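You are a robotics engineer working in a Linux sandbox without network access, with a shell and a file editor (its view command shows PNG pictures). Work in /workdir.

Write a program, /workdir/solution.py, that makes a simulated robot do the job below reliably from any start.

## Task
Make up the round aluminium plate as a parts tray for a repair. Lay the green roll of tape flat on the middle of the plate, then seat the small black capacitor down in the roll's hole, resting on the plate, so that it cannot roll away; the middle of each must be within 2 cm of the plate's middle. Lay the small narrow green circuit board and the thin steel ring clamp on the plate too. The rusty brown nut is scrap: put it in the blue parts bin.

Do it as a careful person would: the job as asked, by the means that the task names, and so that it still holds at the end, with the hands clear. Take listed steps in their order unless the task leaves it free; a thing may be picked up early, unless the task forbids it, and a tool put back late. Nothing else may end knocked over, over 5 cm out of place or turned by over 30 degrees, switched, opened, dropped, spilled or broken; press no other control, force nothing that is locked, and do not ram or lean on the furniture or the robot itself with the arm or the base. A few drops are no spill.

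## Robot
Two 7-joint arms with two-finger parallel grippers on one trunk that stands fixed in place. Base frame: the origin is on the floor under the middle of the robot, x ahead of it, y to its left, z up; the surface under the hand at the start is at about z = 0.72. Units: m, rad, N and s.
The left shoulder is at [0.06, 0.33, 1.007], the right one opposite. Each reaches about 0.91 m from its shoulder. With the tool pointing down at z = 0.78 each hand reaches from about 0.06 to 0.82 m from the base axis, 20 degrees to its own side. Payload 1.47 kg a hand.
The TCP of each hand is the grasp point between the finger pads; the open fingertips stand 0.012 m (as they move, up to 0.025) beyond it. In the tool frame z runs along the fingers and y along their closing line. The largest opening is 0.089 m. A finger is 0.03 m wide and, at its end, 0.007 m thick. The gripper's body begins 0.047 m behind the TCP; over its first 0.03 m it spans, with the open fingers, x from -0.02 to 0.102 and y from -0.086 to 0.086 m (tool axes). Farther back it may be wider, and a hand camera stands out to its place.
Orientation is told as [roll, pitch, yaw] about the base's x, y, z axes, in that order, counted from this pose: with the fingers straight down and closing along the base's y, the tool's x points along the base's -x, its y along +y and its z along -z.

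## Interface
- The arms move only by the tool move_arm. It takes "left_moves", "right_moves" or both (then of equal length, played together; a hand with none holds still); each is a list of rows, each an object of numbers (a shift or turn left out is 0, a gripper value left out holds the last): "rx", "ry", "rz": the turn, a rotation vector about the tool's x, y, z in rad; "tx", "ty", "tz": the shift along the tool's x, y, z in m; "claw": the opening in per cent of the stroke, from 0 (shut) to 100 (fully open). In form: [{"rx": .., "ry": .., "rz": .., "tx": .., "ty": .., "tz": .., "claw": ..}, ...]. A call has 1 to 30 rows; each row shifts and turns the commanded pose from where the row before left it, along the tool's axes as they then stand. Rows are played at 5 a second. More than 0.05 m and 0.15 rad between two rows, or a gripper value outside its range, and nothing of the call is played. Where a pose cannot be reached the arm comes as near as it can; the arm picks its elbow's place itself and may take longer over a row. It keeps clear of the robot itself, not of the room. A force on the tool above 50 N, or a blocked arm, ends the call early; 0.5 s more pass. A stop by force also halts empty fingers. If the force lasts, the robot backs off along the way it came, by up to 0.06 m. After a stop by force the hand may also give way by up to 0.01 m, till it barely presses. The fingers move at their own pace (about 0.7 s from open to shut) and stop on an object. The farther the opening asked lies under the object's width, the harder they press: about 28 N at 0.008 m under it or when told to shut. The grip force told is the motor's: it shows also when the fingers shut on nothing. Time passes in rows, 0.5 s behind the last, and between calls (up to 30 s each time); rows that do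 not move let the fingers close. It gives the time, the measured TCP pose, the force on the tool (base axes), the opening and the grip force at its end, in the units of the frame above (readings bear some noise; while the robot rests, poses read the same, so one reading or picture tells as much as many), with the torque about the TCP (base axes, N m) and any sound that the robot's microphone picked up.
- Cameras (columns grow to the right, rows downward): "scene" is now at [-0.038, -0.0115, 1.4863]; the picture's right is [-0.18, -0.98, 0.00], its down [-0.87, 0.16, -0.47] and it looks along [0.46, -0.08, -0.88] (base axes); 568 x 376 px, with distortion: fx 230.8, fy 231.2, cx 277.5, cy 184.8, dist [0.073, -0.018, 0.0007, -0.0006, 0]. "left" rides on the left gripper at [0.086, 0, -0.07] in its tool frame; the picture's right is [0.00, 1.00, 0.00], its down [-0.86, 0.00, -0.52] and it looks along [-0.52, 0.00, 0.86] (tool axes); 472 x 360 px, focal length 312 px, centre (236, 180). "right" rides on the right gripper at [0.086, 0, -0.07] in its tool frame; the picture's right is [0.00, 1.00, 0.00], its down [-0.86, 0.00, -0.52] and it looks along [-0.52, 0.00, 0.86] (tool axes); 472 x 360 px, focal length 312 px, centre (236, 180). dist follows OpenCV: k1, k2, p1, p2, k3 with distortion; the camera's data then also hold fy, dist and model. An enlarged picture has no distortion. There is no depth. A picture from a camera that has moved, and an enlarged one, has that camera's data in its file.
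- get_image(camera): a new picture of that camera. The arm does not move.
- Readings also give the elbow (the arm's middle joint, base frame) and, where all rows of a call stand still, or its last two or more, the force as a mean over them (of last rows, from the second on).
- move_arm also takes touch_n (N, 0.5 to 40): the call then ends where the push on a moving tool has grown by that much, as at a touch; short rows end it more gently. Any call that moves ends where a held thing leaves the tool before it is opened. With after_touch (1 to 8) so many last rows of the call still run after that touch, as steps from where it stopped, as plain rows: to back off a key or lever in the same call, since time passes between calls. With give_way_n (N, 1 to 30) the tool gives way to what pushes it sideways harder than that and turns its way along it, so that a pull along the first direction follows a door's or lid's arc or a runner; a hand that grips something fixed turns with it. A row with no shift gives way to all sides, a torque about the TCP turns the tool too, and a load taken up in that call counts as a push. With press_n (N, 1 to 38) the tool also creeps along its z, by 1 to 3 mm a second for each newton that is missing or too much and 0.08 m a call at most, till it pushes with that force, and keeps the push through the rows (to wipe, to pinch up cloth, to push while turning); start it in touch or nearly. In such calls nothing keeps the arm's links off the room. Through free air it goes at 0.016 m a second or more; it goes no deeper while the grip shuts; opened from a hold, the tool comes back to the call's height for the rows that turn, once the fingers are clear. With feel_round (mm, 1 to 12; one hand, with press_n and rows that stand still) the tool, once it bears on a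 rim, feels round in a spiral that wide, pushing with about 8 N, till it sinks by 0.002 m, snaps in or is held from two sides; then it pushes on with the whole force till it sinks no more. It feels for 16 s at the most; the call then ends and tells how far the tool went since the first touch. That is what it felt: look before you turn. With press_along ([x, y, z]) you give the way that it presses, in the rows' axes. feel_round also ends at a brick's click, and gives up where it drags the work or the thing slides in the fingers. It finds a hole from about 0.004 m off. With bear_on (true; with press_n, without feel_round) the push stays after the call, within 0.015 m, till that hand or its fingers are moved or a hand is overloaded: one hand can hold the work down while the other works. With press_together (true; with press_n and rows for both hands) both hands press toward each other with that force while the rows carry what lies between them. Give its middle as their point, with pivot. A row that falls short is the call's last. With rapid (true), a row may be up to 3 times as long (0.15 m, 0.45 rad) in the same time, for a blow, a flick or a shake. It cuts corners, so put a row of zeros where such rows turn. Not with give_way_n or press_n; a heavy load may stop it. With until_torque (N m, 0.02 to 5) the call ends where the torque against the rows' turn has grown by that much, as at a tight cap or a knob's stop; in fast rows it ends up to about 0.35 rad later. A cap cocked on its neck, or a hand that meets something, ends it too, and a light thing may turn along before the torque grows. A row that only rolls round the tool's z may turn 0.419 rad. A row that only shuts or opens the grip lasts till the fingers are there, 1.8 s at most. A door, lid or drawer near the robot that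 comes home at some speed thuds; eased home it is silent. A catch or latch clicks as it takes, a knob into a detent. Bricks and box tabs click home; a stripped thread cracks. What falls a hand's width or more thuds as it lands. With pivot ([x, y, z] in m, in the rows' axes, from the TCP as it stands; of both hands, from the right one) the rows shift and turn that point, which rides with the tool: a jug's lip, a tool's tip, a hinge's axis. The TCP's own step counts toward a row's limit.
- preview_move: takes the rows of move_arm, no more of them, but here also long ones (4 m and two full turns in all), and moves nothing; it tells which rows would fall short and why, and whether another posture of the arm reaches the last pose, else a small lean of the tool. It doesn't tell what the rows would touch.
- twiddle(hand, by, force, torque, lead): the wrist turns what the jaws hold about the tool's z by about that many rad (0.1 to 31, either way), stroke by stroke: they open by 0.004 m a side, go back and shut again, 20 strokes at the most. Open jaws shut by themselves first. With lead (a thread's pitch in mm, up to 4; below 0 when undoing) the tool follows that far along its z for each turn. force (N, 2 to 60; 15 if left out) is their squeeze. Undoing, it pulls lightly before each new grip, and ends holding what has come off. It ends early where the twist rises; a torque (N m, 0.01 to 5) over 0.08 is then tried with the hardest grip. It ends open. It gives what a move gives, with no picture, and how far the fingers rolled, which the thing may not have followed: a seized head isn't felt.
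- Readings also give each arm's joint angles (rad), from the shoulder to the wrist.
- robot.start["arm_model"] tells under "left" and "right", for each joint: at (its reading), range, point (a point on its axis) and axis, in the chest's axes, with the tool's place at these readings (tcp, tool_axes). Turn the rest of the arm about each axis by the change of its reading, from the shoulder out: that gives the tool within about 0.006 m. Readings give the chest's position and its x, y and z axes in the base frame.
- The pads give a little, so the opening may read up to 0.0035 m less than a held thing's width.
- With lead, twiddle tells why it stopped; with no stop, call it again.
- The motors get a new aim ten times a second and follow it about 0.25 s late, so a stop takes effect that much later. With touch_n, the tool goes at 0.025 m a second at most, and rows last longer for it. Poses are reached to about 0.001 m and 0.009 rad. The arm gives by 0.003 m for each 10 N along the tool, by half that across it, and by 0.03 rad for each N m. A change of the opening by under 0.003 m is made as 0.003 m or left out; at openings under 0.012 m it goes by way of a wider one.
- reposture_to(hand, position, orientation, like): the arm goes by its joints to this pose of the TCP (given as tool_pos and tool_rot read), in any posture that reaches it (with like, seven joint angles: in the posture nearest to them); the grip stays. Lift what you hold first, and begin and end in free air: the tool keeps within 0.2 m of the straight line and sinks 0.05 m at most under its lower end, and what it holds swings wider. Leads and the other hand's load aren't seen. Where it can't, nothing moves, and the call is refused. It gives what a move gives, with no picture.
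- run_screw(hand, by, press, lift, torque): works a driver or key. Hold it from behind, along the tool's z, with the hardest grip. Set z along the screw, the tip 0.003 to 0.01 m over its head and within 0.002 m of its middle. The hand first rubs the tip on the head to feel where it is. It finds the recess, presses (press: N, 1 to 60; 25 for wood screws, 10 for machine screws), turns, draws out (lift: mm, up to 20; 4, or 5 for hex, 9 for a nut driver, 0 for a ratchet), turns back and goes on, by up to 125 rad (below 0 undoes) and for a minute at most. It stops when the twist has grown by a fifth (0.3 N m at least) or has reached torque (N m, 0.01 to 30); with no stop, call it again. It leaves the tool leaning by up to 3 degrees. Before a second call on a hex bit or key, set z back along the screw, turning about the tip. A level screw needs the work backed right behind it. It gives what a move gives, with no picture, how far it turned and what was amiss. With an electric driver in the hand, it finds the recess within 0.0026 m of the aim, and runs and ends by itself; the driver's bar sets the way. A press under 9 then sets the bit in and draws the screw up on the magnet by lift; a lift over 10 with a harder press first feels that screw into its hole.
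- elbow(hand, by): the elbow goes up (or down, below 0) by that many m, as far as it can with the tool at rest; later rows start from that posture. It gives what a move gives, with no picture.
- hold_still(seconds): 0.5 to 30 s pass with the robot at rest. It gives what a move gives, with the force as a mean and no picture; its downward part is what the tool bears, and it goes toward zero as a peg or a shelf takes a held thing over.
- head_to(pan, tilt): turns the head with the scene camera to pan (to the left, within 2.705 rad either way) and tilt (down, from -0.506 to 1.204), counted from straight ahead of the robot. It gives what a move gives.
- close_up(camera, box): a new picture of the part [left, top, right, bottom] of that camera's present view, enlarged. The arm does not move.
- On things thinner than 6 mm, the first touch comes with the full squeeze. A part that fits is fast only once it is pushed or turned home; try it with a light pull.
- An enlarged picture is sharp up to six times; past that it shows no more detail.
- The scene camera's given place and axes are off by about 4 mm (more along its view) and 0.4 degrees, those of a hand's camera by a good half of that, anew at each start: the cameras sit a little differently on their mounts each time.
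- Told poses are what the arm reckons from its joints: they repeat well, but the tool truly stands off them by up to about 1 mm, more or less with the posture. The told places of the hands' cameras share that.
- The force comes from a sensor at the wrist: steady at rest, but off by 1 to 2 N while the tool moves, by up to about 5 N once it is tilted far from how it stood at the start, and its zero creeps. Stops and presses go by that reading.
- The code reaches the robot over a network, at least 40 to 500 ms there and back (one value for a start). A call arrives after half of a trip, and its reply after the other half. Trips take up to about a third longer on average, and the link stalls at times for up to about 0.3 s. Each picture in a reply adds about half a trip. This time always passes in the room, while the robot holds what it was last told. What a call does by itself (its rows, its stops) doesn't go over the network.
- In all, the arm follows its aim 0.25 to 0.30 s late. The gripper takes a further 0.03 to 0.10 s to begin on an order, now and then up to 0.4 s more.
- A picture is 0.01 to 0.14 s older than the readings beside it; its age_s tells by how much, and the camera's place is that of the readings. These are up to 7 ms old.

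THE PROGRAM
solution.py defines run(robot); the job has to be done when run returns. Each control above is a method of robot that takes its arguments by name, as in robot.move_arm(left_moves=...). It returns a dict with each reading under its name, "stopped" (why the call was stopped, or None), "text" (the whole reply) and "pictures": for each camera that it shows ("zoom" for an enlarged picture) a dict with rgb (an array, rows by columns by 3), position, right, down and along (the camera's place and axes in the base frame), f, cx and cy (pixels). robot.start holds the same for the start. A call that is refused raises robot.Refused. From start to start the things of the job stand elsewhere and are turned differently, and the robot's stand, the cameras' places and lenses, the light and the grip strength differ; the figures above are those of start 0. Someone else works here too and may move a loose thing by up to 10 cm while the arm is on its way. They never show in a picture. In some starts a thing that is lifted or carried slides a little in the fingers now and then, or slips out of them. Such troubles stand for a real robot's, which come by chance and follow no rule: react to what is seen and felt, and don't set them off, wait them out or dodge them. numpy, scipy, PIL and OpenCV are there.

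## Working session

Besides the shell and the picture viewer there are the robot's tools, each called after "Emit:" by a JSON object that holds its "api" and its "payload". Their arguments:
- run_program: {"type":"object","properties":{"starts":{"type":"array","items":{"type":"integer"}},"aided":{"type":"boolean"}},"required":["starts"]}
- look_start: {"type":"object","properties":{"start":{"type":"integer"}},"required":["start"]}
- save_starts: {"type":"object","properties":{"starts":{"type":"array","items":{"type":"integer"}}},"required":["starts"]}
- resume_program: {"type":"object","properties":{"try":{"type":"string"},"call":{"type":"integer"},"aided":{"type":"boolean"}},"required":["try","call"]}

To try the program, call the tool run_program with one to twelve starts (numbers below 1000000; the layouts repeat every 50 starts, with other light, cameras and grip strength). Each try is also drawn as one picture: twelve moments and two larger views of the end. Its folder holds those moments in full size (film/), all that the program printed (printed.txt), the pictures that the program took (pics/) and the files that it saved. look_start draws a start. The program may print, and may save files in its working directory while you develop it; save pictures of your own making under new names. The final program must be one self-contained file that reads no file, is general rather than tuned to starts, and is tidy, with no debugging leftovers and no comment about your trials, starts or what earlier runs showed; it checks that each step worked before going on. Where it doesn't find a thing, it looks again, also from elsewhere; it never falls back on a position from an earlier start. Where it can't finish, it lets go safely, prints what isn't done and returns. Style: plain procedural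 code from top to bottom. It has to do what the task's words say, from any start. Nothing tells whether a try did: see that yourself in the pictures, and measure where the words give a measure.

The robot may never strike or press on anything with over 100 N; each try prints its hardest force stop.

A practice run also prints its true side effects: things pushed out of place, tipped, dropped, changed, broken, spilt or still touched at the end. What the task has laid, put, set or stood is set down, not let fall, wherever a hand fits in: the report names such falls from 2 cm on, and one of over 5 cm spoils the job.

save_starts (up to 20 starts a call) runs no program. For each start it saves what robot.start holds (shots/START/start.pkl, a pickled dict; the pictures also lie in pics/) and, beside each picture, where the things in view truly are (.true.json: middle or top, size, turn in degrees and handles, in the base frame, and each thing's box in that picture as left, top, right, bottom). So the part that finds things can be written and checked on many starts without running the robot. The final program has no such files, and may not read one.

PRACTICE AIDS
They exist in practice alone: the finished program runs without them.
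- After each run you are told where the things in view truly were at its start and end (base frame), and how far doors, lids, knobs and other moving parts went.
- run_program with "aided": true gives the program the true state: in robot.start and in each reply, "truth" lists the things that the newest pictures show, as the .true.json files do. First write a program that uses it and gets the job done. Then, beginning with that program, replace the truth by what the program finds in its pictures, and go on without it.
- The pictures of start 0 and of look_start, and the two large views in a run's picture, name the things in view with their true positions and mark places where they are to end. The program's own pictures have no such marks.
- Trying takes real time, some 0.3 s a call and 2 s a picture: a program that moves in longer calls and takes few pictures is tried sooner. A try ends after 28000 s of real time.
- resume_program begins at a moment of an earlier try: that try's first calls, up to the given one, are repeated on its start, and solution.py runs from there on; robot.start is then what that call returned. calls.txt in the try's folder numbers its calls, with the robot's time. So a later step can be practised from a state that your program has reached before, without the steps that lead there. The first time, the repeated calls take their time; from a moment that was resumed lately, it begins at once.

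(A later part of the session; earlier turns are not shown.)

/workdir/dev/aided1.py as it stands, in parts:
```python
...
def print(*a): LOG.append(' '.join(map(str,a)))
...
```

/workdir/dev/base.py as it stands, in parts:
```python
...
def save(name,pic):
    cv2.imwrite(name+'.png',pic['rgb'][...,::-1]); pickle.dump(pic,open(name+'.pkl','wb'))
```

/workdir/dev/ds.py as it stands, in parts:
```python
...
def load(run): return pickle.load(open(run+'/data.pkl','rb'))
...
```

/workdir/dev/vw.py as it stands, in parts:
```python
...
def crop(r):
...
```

View /workdir/runs/040_start112/film.png

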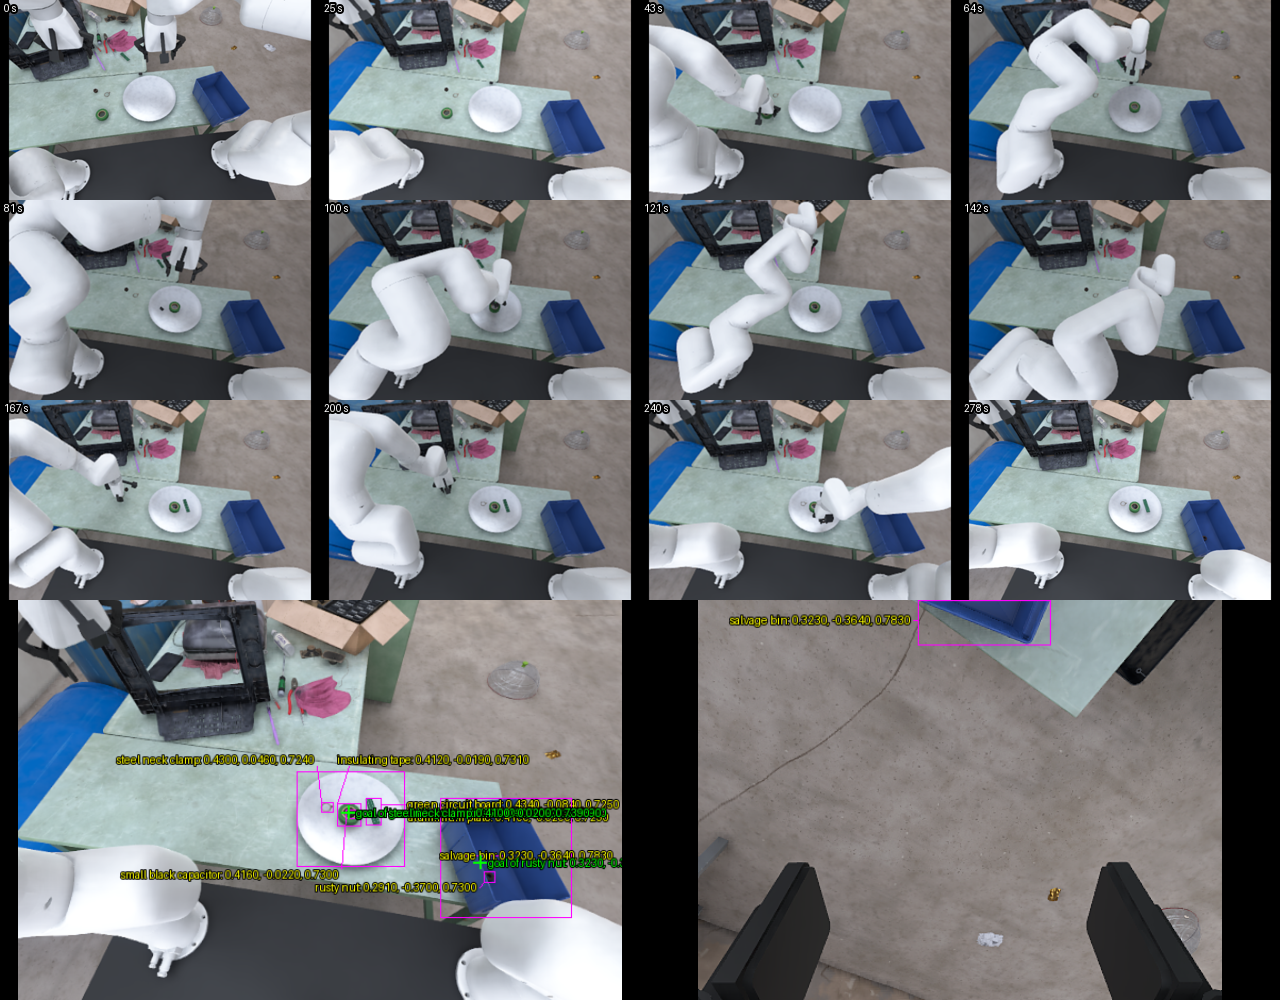

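Emit:
{"api": "run_program", "payload": {"starts": [114,115,116,118,119,120,126,133,142,146,147,149]}}

```text
start 114: the program ran to its end; ended at 201 s after 119 calls; force stops 0; side effects: none; picture: runs/041_start114/film.png
truly, at the start (base frame, m): insulating tape middle [0.308, 0.203, 0.729], turned -167.0 degrees; aluminium plate middle [0.41, -0.07, 0.729], turned -90.0 degrees; small black capacitor middle [0.383, 0.265, 0.728], turned -163.0 degrees; green circuit board middle [0.612, -0.031, 0.723], turned 41.0 degrees; steel neck clamp middle [0.397, 0.123, 0.722], turned 7.0 degrees; rusty nut middle [0.335, 0.287, 0.726], turned -55.0 degrees; salvage bin middle [0.45, -0.372, 0.782], turned 146.0 degrees
truly, at the end (base frame, m): insulating tape middle [0.412, -0.07, 0.731], turned -167.0 degrees; aluminium plate middle [0.41, -0.07, 0.729], turned -90.0 degrees; small black capacitor middle [0.412, -0.07, 0.73], turned -166.0 degrees; green circuit board middle [0.457, -0.12, 0.725], turned 41.0 degrees; steel neck clamp middle [0.467, -0.036, 0.724], turned 52.0 degrees; rusty nut middle [0.43, -0.4, 0.73], turned 176.0 degrees; salvage bin middle [0.45, -0.372, 0.783], turned 146.0 degrees
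truly, parts that move: pliers handle turns from 0 (shut) to 32 (open) degrees: 0.1 at the start, 0.1 to 0.1 on the way, 0.1 at the end

start 115: the program ran to its end; ended at 232 s after 138 calls; force stops 0; side effects: none; picture: runs/041_start115/film.png
truly, at the start (base frame, m): insulating tape middle [0.252, 0.257, 0.729], turned 122.0 degrees; aluminium plate middle [0.41, -0.02, 0.729], turned -90.0 degrees; small black capacitor middle [0.327, 0.286, 0.728], turned 179.0 degrees; green circuit board middle [0.693, 0.036, 0.723], turned -136.0 degrees; steel neck clamp middle [0.471, 0.23, 0.722], turned -115.0 degrees; rusty nut middle [0.446, 0.323, 0.726], turned -51.0 degrees; salvage bin middle [0.329, -0.34, 0.782], turned -6.0 degrees
truly, at the end (base frame, m): insulating tape middle [0.408, -0.021, 0.731], turned 122.0 degrees; aluminium plate middle [0.41, -0.02, 0.729], turned -90.0 degrees; small black capacitor middle [0.407, -0.021, 0.73], turned 179.0 degrees; green circuit board middle [0.362, 0.032, 0.725], turned -136.0 degrees; steel neck clamp middle [0.349, -0.043, 0.724], turned -130.0 degrees; rusty nut middle [0.324, -0.376, 0.73], turned -156.0 degrees; salvage bin middle [0.329, -0.34, 0.783], turned -6.0 degrees
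truly, parts that move: pliers handle turns from 0 (shut) to 32 (open) degrees: 0.1 at the start, 0.1 to 0.1 on the way, 0.1 at the end

start 116: the program ran to its end; ended at 268 s after 136 calls; force stops 0; side effects: none; picture: runs/041_start116/film.png
truly, at the start (base frame, m): insulating tape middle [0.312, 0.34, 0.729], turned 130.0 degrees; aluminium plate middle [0.396, -0.011, 0.729], turned -3.0 degrees; small black capacitor middle [0.645, 0.123, 0.728], turned -10.0 degrees; green circuit board middle [0.791, 0.026, 0.723], turned 110.0 degrees; steel neck clamp middle [0.466, 0.235, 0.722], turned -37.0 degrees; rusty nut middle [0.456, 0.431, 0.726], turned -119.0 degrees; salvage bin middle [0.418, -0.334, 0.782], turned 22.0 degrees
truly, at the end (base frame, m): insulating tape middle [0.398, -0.009, 0.731], turned 130.0 degrees; aluminium plate middle [0.396, -0.011, 0.729], turned -3.0 degrees; small black capacitor middle [0.398, -0.009, 0.73], turned -10.0 degrees; green circuit board middle [0.356, -0.071, 0.725], turned 140.0 degrees; steel neck clamp middle [0.366, 0.053, 0.724], turned -37.0 degrees; rusty nut middle [0.432, -0.365, 0.73], turned 172.0 degrees; salvage bin middle [0.418, -0.334, 0.783], turned 22.0 degrees
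truly, parts that move: pliers handle turns from 0 (shut) to 32 (open) degrees: 0.1 at the start, 0.1 to 0.1 on the way, 0.1 at the end

start 118: the program ran to its end; ended at 287 s after 161 calls; force stops 0; side effects: none; picture: runs/041_start118/film.png
truly, at the start (base frame, m): insulating tape middle [0.562, 0.204, 0.729], turned -138.0 degrees; aluminium plate middle [0.485, -0.047, 0.729], turned 91.0 degrees; small black capacitor middle [0.66, 0.172, 0.728], turned -27.0 degrees; green circuit board middle [0.735, 0.016, 0.723], turned -132.0 degrees; steel neck clamp middle [0.55, 0.331, 0.722], turned 55.0 degrees; rusty nut middle [0.475, 0.49, 0.726], turned 140.0 degrees; salvage bin middle [0.552, -0.333, 0.782], turned -88.0 degrees
truly, at the end (base frame, m): insulating tape middle [0.483, -0.049, 0.731], turned -129.0 degrees; aluminium plate middle [0.485, -0.047, 0.729], turned 92.0 degrees; small black capacitor middle [0.48, -0.054, 0.73], turned -26.0 degrees; green circuit board middle [0.432, -0.002, 0.725], turned -131.0 degrees; steel neck clamp middle [0.419, -0.077, 0.724], turned 55.0 degrees; rusty nut middle [0.519, -0.331, 0.73], turned -58.0 degrees; salvage bin middle [0.552, -0.333, 0.783], turned -89.0 degrees
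truly, parts that move: pliers handle turns from 0 (shut) to 32 (open) degrees: 0.1 at the start, 0.1 to 0.1 on the way, 0.1 at the end

start 119: the program ran to its end; ended at 286 s after 134 calls; force stops 0; side effects: none; picture: runs/041_start119/film.png
truly, at the start (base frame, m): insulating tape middle [0.575, 0.23, 0.729], turned 17.0 degrees; aluminium plate middle [0.51, -0.02, 0.729], turned -90.0 degrees; small black capacitor middle [0.335, 0.355, 0.728], turned -112.0 degrees; green circuit board middle [0.82, 0.052, 0.723], turned -158.0 degrees; steel neck clamp middle [0.652, 0.19, 0.722], turned 5.0 degrees; rusty nut middle [0.499, 0.339, 0.726], turned 11.0 degrees; salvage bin middle [0.526, -0.33, 0.782], turned -35.0 degrees
truly, at the end (base frame, m): insulating tape middle [0.511, -0.019, 0.731], turned 17.0 degrees; aluminium plate middle [0.51, -0.02, 0.729], turned -90.0 degrees; small black capacitor middle [0.511, -0.019, 0.73], turned -114.0 degrees; green circuit board middle [0.484, 0.044, 0.725], turned -158.0 degrees; steel neck clamp middle [0.439, -0.03, 0.724], turned 7.0 degrees; rusty nut middle [0.506, -0.359, 0.73], turned -125.0 degrees; salvage bin middle [0.526, -0.33, 0.783], turned -35.0 degrees
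truly, parts that move: pliers handle turns from 0 (shut) to 32 (open) degrees: 0.1 at the start, 0.1 to 0.1 on the way, 0.1 at the end

start 120: the program ran to its end; ended at 225 s after 125 calls; force stops 0; side effects: none; picture: runs/041_start120/film.png
truly, at the start (base frame, m): insulating tape middle [0.364, 0.275, 0.729], turned -25.0 degrees; aluminium plate middle [0.418, -0.05, 0.729], turned -179.0 degrees; small black capacitor middle [0.231, 0.206, 0.728], turned -124.0 degrees; green circuit board middle [0.752, 0.017, 0.723], turned -44.0 degrees; steel neck clamp middle [0.512, 0.294, 0.722], turned -14.0 degrees; rusty nut middle [0.256, 0.141, 0.726], turned -85.0 degrees; salvage bin middle [0.471, -0.4, 0.782], turned 119.0 degrees
truly, at the end (base frame, m): insulating tape middle [0.419, -0.048, 0.731], turned -25.0 degrees; aluminium plate middle [0.418, -0.05, 0.729], turned -179.0 degrees; small black capacitor middle [0.418, -0.044, 0.73], turned -126.0 degrees; green circuit board middle [0.463, 0.001, 0.725], turned -44.0 degrees; steel neck clamp middle [0.473, -0.081, 0.724], turned -59.0 degrees; rusty nut middle [0.44, -0.416, 0.73], turned 89.0 degrees; salvage bin middle [0.471, -0.4, 0.783], turned 119.0 degrees
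truly, parts that move: pliers handle turns from 0 (shut) to 32 (open) degrees: 0.1 at the start, 0.1 to 0.1 on the way, 0.1 at the end

start 126: the program ran to its end; ended at 252 s after 136 calls; force stops 0; side effects: none; picture: runs/041_start126/film.png
truly, at the start (base frame, m): insulating tape middle [0.391, 0.284, 0.729], turned -102.0 degrees; aluminium plate middle [0.41, 0.03, 0.729], turned -90.0 degrees; small black capacitor middle [0.427, 0.439, 0.728], turned -50.0 degrees; green circuit board middle [0.75, 0.07, 0.723], turned 51.0 degrees; steel neck clamp middle [0.509, 0.304, 0.722], turned 81.0 degrees; rusty nut middle [0.424, 0.503, 0.726], turned -2.0 degrees; salvage bin middle [0.418, -0.279, 0.782], turned -154.0 degrees; television front frame middle [0.717, 0.549, 0.884], turned -71.0 degrees
truly, at the end (base frame, m): insulating tape middle [0.409, 0.03, 0.731], turned -101.0 degrees; aluminium plate middle [0.41, 0.03, 0.729], turned -90.0 degrees; small black capacitor middle [0.409, 0.031, 0.73], turned -53.0 degrees; green circuit board middle [0.395, 0.099, 0.725], turned 12.0 degrees; steel neck clamp middle [0.339, 0.02, 0.724], turned 37.0 degrees; rusty nut middle [0.432, -0.312, 0.73], turned -64.0 degrees; salvage bin middle [0.418, -0.279, 0.783], turned -154.0 degrees
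truly, parts that move: pliers handle turns from 0 (shut) to 32 (open) degrees: 0.1 at the start, 0.1 to 0.1 on the way, 0.1 at the end

start 133: the program ran to its end; ended at 278 s after 126 calls; force stops 0; side effects: none; picture: runs/041_start133/film.png
truly, at the start (base frame, m): insulating tape middle [0.546, 0.311, 0.729], turned -102.0 degrees; aluminium plate middle [0.46, 0.03, 0.729], turned -90.0 degrees; small black capacitor middle [0.472, 0.454, 0.728], turned 12.0 degrees; green circuit board middle [0.808, 0.056, 0.723], turned -98.0 degrees; steel neck clamp middle [0.748, 0.198, 0.722], turned -51.0 degrees; rusty nut middle [0.497, 0.214, 0.726], turned 162.0 degrees; salvage bin middle [0.517, -0.304, 0.782], turned -162.0 degrees
truly, at the end (base frame, m): insulating tape middle [0.461, 0.026, 0.731], turned -112.0 degrees; aluminium plate middle [0.46, 0.03, 0.729], turned -90.0 degrees; small black capacitor middle [0.462, 0.025, 0.73], turned 13.0 degrees; green circuit board middle [0.496, -0.028, 0.725], turned -147.0 degrees; steel neck clamp middle [0.456, 0.101, 0.724], turned -64.0 degrees; rusty nut middle [0.528, -0.34, 0.73], turned 109.0 degrees; salvage bin middle [0.517, -0.304, 0.783], turned -162.0 degrees
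truly, parts that move: pliers handle turns from 0 (shut) to 32 (open) degrees: 0.1 at the start, 0.1 to 0.1 on the way, 0.1 at the end

start 142: the program ran to its end; ended at 244 s after 140 calls; force stops 0; side effects: none; picture: runs/041_start142/film.png
truly, at the start (base frame, m): insulating tape middle [0.47, 0.333, 0.729], turned 3.0 degrees; aluminium plate middle [0.384, 0.029, 0.729], turned -101.0 degrees; small black capacitor middle [0.362, 0.422, 0.728], turned -164.0 degrees; green circuit board middle [0.609, 0.159, 0.723], turned 70.0 degrees; steel neck clamp middle [0.431, 0.239, 0.722], turned 146.0 degrees; rusty nut middle [0.436, 0.493, 0.726], turned 106.0 degrees; salvage bin middle [0.499, -0.291, 0.782], turned 69.0 degrees; television front frame middle [0.717, 0.549, 0.884], turned -71.0 degrees; purple toothbrush middle [0.727, 0.325, 0.728], turned 24.0 degrees
truly, at the end (base frame, m): insulating tape middle [0.385, 0.029, 0.731], turned 7.0 degrees; aluminium plate middle [0.384, 0.029, 0.729], turned -101.0 degrees; small black capacitor middle [0.382, 0.029, 0.73], turned -166.0 degrees; green circuit board middle [0.449, 0.006, 0.725], turned 70.0 degrees; steel neck clamp middle [0.359, 0.091, 0.724], turned 146.0 degrees; rusty nut middle [0.534, -0.304, 0.73], turned 39.0 degrees; salvage bin middle [0.499, -0.291, 0.783], turned 69.0 degrees
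truly, parts that move: pliers handle turns from 0 (shut) to 32 (open) degrees: 0.1 at the start, 0.1 to 0.1 on the way, 0.1 at the end

start 146: the program ran to its end; ended at 270 s after 135 calls; force stops 0; side effects: none; picture: runs/041_start146/film.png
truly, at the start (base frame, m): insulating tape middle [0.346, 0.36, 0.729], turned -177.0 degrees; aluminium plate middle [0.432, 0.015, 0.729], turned -85.0 degrees; small black capacitor middle [0.634, 0.146, 0.728], turned 58.0 degrees; green circuit board middle [0.617, 0.22, 0.723], turned 13.0 degrees; steel neck clamp middle [0.767, 0.032, 0.722], turned 108.0 degrees; rusty nut middle [0.505, 0.249, 0.726], turned 164.0 degrees; salvage bin middle [0.415, -0.312, 0.782], turned -78.0 degrees
truly, at the end (base frame, m): insulating tape middle [0.434, 0.017, 0.731], turned -176.0 degrees; aluminium plate middle [0.432, 0.015, 0.729], turned -85.0 degrees; small black capacitor middle [0.435, 0.018, 0.73], turned 57.0 degrees; green circuit board middle [0.417, 0.084, 0.725], turned 13.0 degrees; steel neck clamp middle [0.419, -0.054, 0.724], turned 45.0 degrees; rusty nut middle [0.38, -0.318, 0.73], turned 12.0 degrees; salvage bin middle [0.415, -0.312, 0.783], turned -78.0 degrees
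truly, parts that move: pliers handle turns from 0 (shut) to 32 (open) degrees: 0.1 at the start, 0.1 to 0.1 on the way, 0.1 at the end

start 147: the program ran to its end; ended at 212 s after 119 calls; force stops 0; side effects: none; picture: runs/041_start147/film.png
truly, at the start (base frame, m): insulating tape middle [0.324, 0.18, 0.729], turned 12.0 degrees; aluminium plate middle [0.401, -0.085, 0.729], turned 179.0 degrees; small black capacitor middle [0.488, 0.143, 0.728], turned 107.0 degrees; green circuit board middle [0.746, -0.026, 0.723], turned -40.0 degrees; steel neck clamp middle [0.656, 0.061, 0.722], turned 102.0 degrees; rusty nut middle [0.245, 0.269, 0.726], turned -109.0 degrees; salvage bin middle [0.452, -0.434, 0.782], turned -98.0 degrees
truly, at the end (base frame, m): insulating tape middle [0.401, -0.085, 0.731], turned 12.0 degrees; aluminium plate middle [0.401, -0.085, 0.729], turned 179.0 degrees; small black capacitor middle [0.4, -0.085, 0.73], turned 105.0 degrees; green circuit board middle [0.447, -0.03, 0.725], turned -39.0 degrees; steel neck clamp middle [0.413, -0.154, 0.724], turned 133.0 degrees; rusty nut middle [0.416, -0.428, 0.73], turned 53.0 degrees; salvage bin middle [0.452, -0.434, 0.783], turned -98.0 degrees
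truly, parts that move: pliers handle turns from 0 (shut) to 32 (open) degrees: 0.1 at the start, 0.1 to 0.1 on the way, 0.1 at the end

start 149: the program ran to its end; ended at 254 s after 135 calls; force stops 0; side effects: none; picture: runs/041_start149/film.png
truly, at the start (base frame, m): insulating tape middle [0.355, 0.394, 0.729], turned -52.0 degrees; aluminium plate middle [0.41, -0.02, 0.729], turned -90.0 degrees; small black capacitor middle [0.266, 0.196, 0.728], turned -118.0 degrees; green circuit board middle [0.716, 0.059, 0.723], turned 176.0 degrees; steel neck clamp middle [0.439, 0.19, 0.722], turned 165.0 degrees; rusty nut middle [0.569, 0.229, 0.726], turned 33.0 degrees; salvage bin middle [0.502, -0.327, 0.782], turned -136.0 degrees; television front frame middle [0.717, 0.499, 0.884], turned -71.0 degrees; purple toothbrush middle [0.727, 0.275, 0.728], turned 24.0 degrees
truly, at the end (base frame, m): insulating tape middle [0.407, -0.022, 0.731], turned -47.0 degrees; aluminium plate middle [0.41, -0.02, 0.729], turned -90.0 degrees; small black capacitor middle [0.408, -0.024, 0.73], turned -119.0 degrees; green circuit board middle [0.405, -0.09, 0.725], turned 176.0 degrees; steel neck clamp middle [0.344, -0.022, 0.724], turned 169.0 degrees; rusty nut middle [0.527, -0.352, 0.73], turned -46.0 degrees; salvage bin middle [0.502, -0.327, 0.783], turned -136.0 degrees
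truly, parts that move: pliers handle turns from 0 (shut) to 32 (open) degrees: 0.1 at the start, 0.1 to 0.1 on the way, 0.1 at the end
```

```bash
cd /workdir; cmp solution.py old/solution_final3.py && cmp solution.py runs/041_start149/solution.py && echo same; ls runs/041_start118/pics | grep -v json | tr '\n' ' '; echo; python3 - <<'E'
import glob,json,os
import numpy as np
from PIL import Image
tiles=[]
for d in sorted(glob.glob('runs/04[01]_start*')):
    z=[]
    for f in sorted(glob.glob(d+'/pics/*zoom*.json')):
        j=json.load(open(f)); 
        pos=j.get('position') or j.get('camera',{}).get('position')
        if pos and pos[2]<1.35: z.append(f)
    n=sum(1 for l in open(d+'/calls.txt'))
    print(d[5:],'calls',n,'plate inspections',len(z),'printed',os.path.getsize(d+'/printed.txt'))
    if z:
        im=Image.open(z[-1][:-5]+'.png').convert('RGB'); w,h=im.size
        tiles.append(np.array(im.crop(((w-h)//2,0,(w+h)//2,h)).resize((210,210))))
if len(tiles)==24: Image.fromarray(np.vstack([np.hstack(tiles[i:i+6]) for i in range(0,24,6)])).save('/tmp/ends.png')
E
```

```text
same
000_left.png 000_right.png 000_scene.png 006_scene.png 007_zoom.png 008_zoom.png 009_zoom.png 010_zoom.png 011_zoom.png 012_zoom.png 013_zoom.png 014_zoom.png 017_right.png 019_right.png 021_zoom.png 025_left.png 027_left.png 041_left.png 042_zoom.png 044_left.png 047_left.png 055_left.png 064_left.png 065_zoom.png 071_right.png 073_right.png 076_right.png 082_left.png 084_left.png 091_zoom.png 100_left.png 101_zoom.png 103_left.png 105_left.png 112_zoom.png 120_left.png 121_zoom.png 124_left.png 126_left.png 133_zoom.png 141_left.png 142_zoom.png 144_left.png 147_left.png 152_zoom.png 164_right.png 166_right.png 176_zoom.png 177_right.png 186_right.png 188_right.png 189_zoom.png 
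040_start100 calls 181 plate inspections 8 printed 0
040_start101 calls 140 plate inspections 6 printed 0
040_start102 calls 118 plate inspections 6 printed 0
040_start103 calls 155 plate inspections 7 printed 0
040_start105 calls 118 plate inspections 6 printed 0
040_start106 calls 161 plate inspections 6 printed 0
040_start108 calls 121 plate inspections 6 printed 0
040_start109 calls 134 plate inspections 6 printed 0
040_start110 calls 122 plate inspections 6 printed 0
040_start111 calls 139 plate inspections 6 printed 0
040_start112 calls 162 plate inspections 7 printed 0
040_start113 calls 118 plate inspections 6 printed 0
041_start114 calls 119 plate inspections 6 printed 0
041_start115 calls 138 plate inspections 6 printed 0
041_start116 calls 136 plate inspections 6 printed 0
041_start118 calls 161 plate inspections 7 printed 0
041_start119 calls 134 plate inspections 6 printed 0
041_start120 calls 125 plate inspections 6 printed 0
041_start126 calls 136 plate inspections 6 printed 0
041_start133 calls 126 plate inspections 6 printed 0
041_start142 calls 140 plate inspections 6 printed 0
041_start146 calls 135 plate inspections 6 printed 0
041_start147 calls 119 plate inspections 6 printed 0
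041_start149 calls 135 plate inspections 6 printed 0
```

View /workdir/runs/041_start118/film.png

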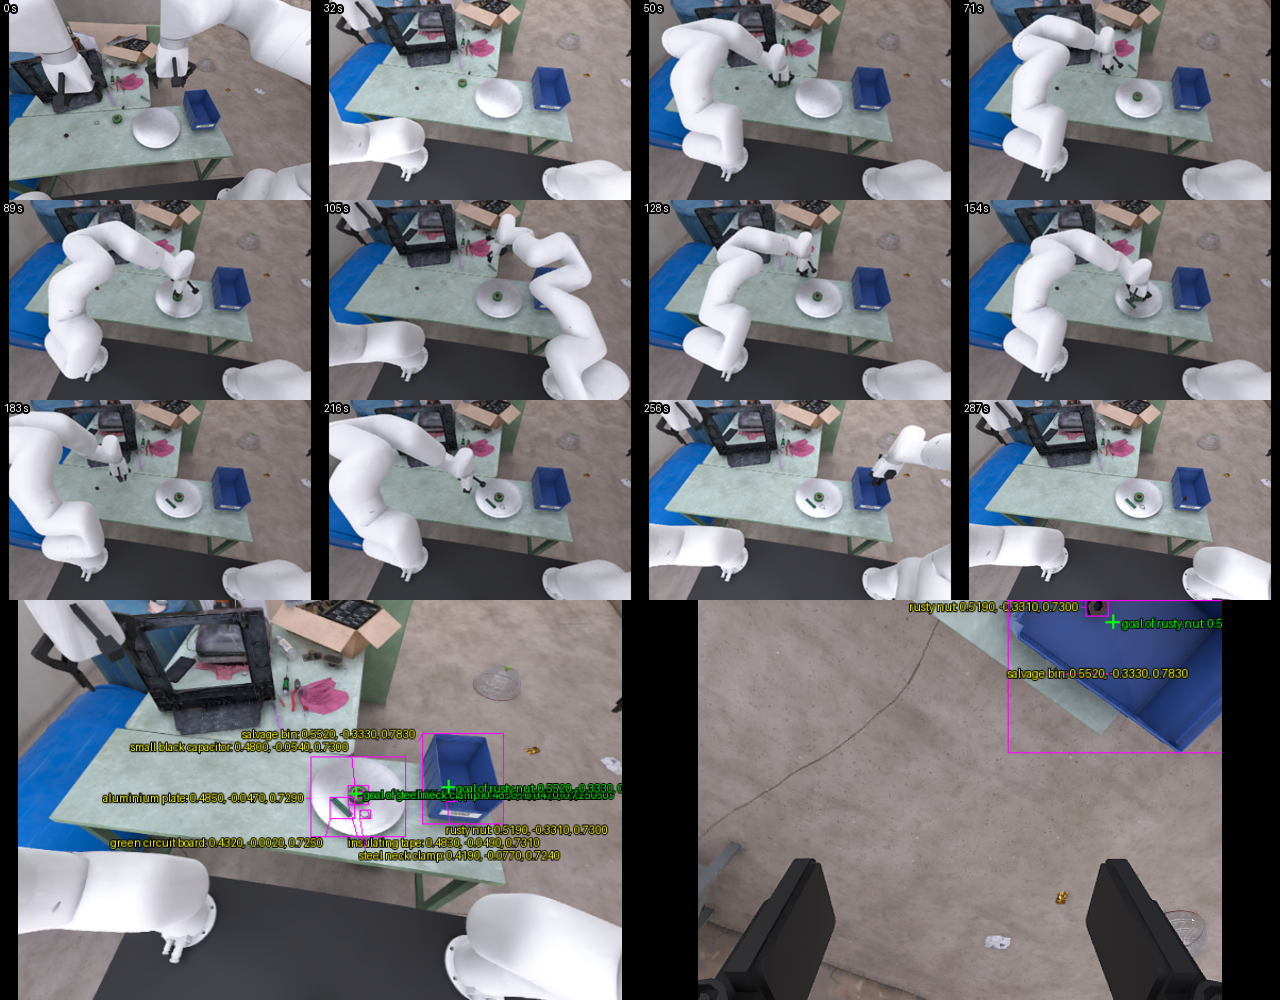

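View /tmp/ends.png

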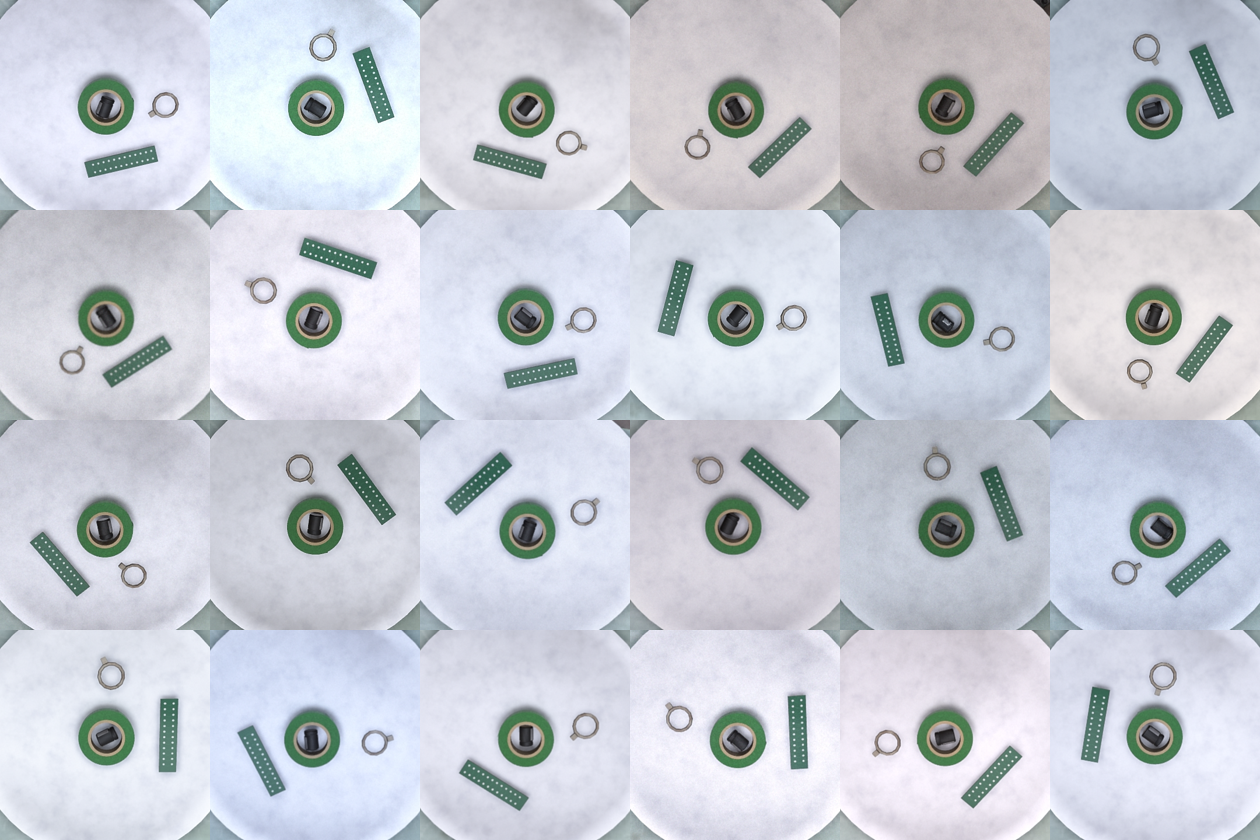

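```bash
cd /workdir && python3 - <<'E'
import glob,json,os
for d in sorted(glob.glob('runs/04[01]_start*')):
    seq=''
    for f in sorted(glob.glob(d+'/pics/*.json'))[3:]:
        b=os.path.basename(f); j=json.load(open(f)); pos=j.get('position') or j.get('camera',{}).get('position')
        if 'zoom' in b: seq+='|' if pos[2]<1.35 else ''
        elif 'scene' in b: seq+='S'
        else: seq+= (b[4].upper() if pos[2]>1.0 else b[4] if pos[2]>0.86 else '.')
    print(d[5:],seq)
E
```

```text
040_start100 SRR|l.L|ll.L|l.L|l..L|l.L|l.L|l.ll.r.rRR|
040_start101 SRR|l.ll.L|l..L|l.L|l.L|l.r.rRR|
040_start102 SRR|l.L|l..L|l.L|l.L|r.rRR|
040_start103 SRR|l.ll.L|l..L|llL|llL|l.L|l.r.rRR|
040_start105 SRR|l.L|l..L|l.L|l.L|r.rRR|
040_start106 SRR|l.L|l..L|l.L|l.L|l.r.RRSr.rRR|
040_start108 SRR|l.L|l...L|l.L|l.L|r.rRR|
040_start109 SRR|l.L|l..L|l.L|l.L|l.r.rRR|
040_start110 SRR|l.L|ll..L|r.R|l.L|r.rRR|
040_start111 SRR|l.L|l..L|lllL|l.L|l.r.rRR|
040_start112 SRR|l.L|l.L|ll..L|l.L|l.ll.L|l.r.rRR|
040_start113 SRR|l.L|l..L|l.L|l.L|r.rRR|
041_start114 SRR|l.L|l..L|l.L|l.L|r.rRR|
041_start115 SRR|l.L|l..L|rl.L|l.L|l.r.rRR|
041_start116 SRR|l.L|l..L|llL|l.L|l.r.rRR|
041_start118 SRR|l.L|l..L|rrrl.L|l.L|l.L|l.r.rRR|
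041_start119 SRR|l.L|l..L|llL|l.L|l.r.rRR|
041_start120 SRR|l.L|l..L|llL|l.L|r.rr.rRR|
041_start126 SRR|l.L|l..L|llL|l.L|l.r.rRR|
041_start133 SRR|l.ll.L|l..L|llL|l.L|r.rRR|
041_start142 SRR|l.ll.L|l..L|l.L|l.L|l.r.rRR|
041_start146 SRR|l.L|l..L|l.L|llL|l.r.rRR|
041_start147 SRR|l.L|l..L|llL|l.L|r.rRR|
041_start149 SRR|l.L|ll..L|l.L|l.L|l.r.rRR|
```

```bash
cd /workdir && python3 - <<'E'
import glob,json,os
import numpy as np
from PIL import Image,ImageDraw
rows=[]
for d in ('040_start100','040_start103','040_start112','041_start118','040_start106'):
    fs=[]
    for f in sorted(glob.glob('runs/'+d+'/pics/*.json'))[3:]:
        j=json.load(open(f)); pos=j.get('position') or j.get('camera',{}).get('position')
        if d.endswith('106'):
            if 'right' in f: fs.append(f)
        elif 'zoom' in f and pos[2]<1.35: fs.append(f)
    fs=fs[-9:-2] if d.endswith('106') else fs[1:8]
    t=[]
    for f in fs:
        im=Image.open(f[:-5]+'.png').convert('RGB').resize((220,168)); ImageDraw.Draw(im).text((2,2),d[-3:]+' '+os.path.basename(f)[:-5],fill=(255,0,0)); t.append(np.array(im))
    rows.append(np.hstack((t+[np.zeros_like(t[0])]*7)[:7]))
Image.fromarray(np.vstack(rows)).save('/tmp/redo.png')
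E
```

```text
(no output)
```

View /tmp/redo.png

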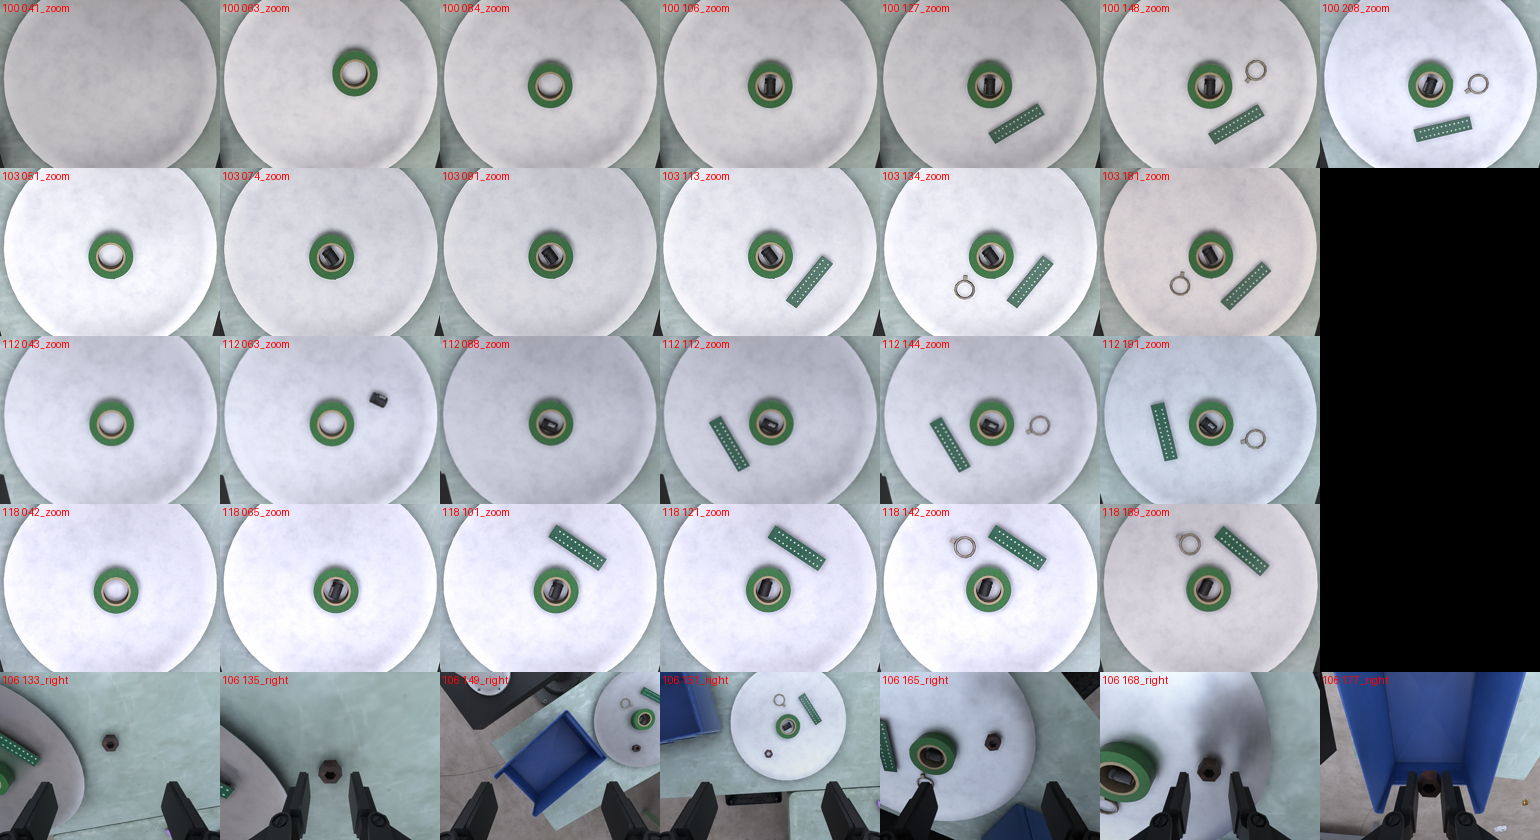

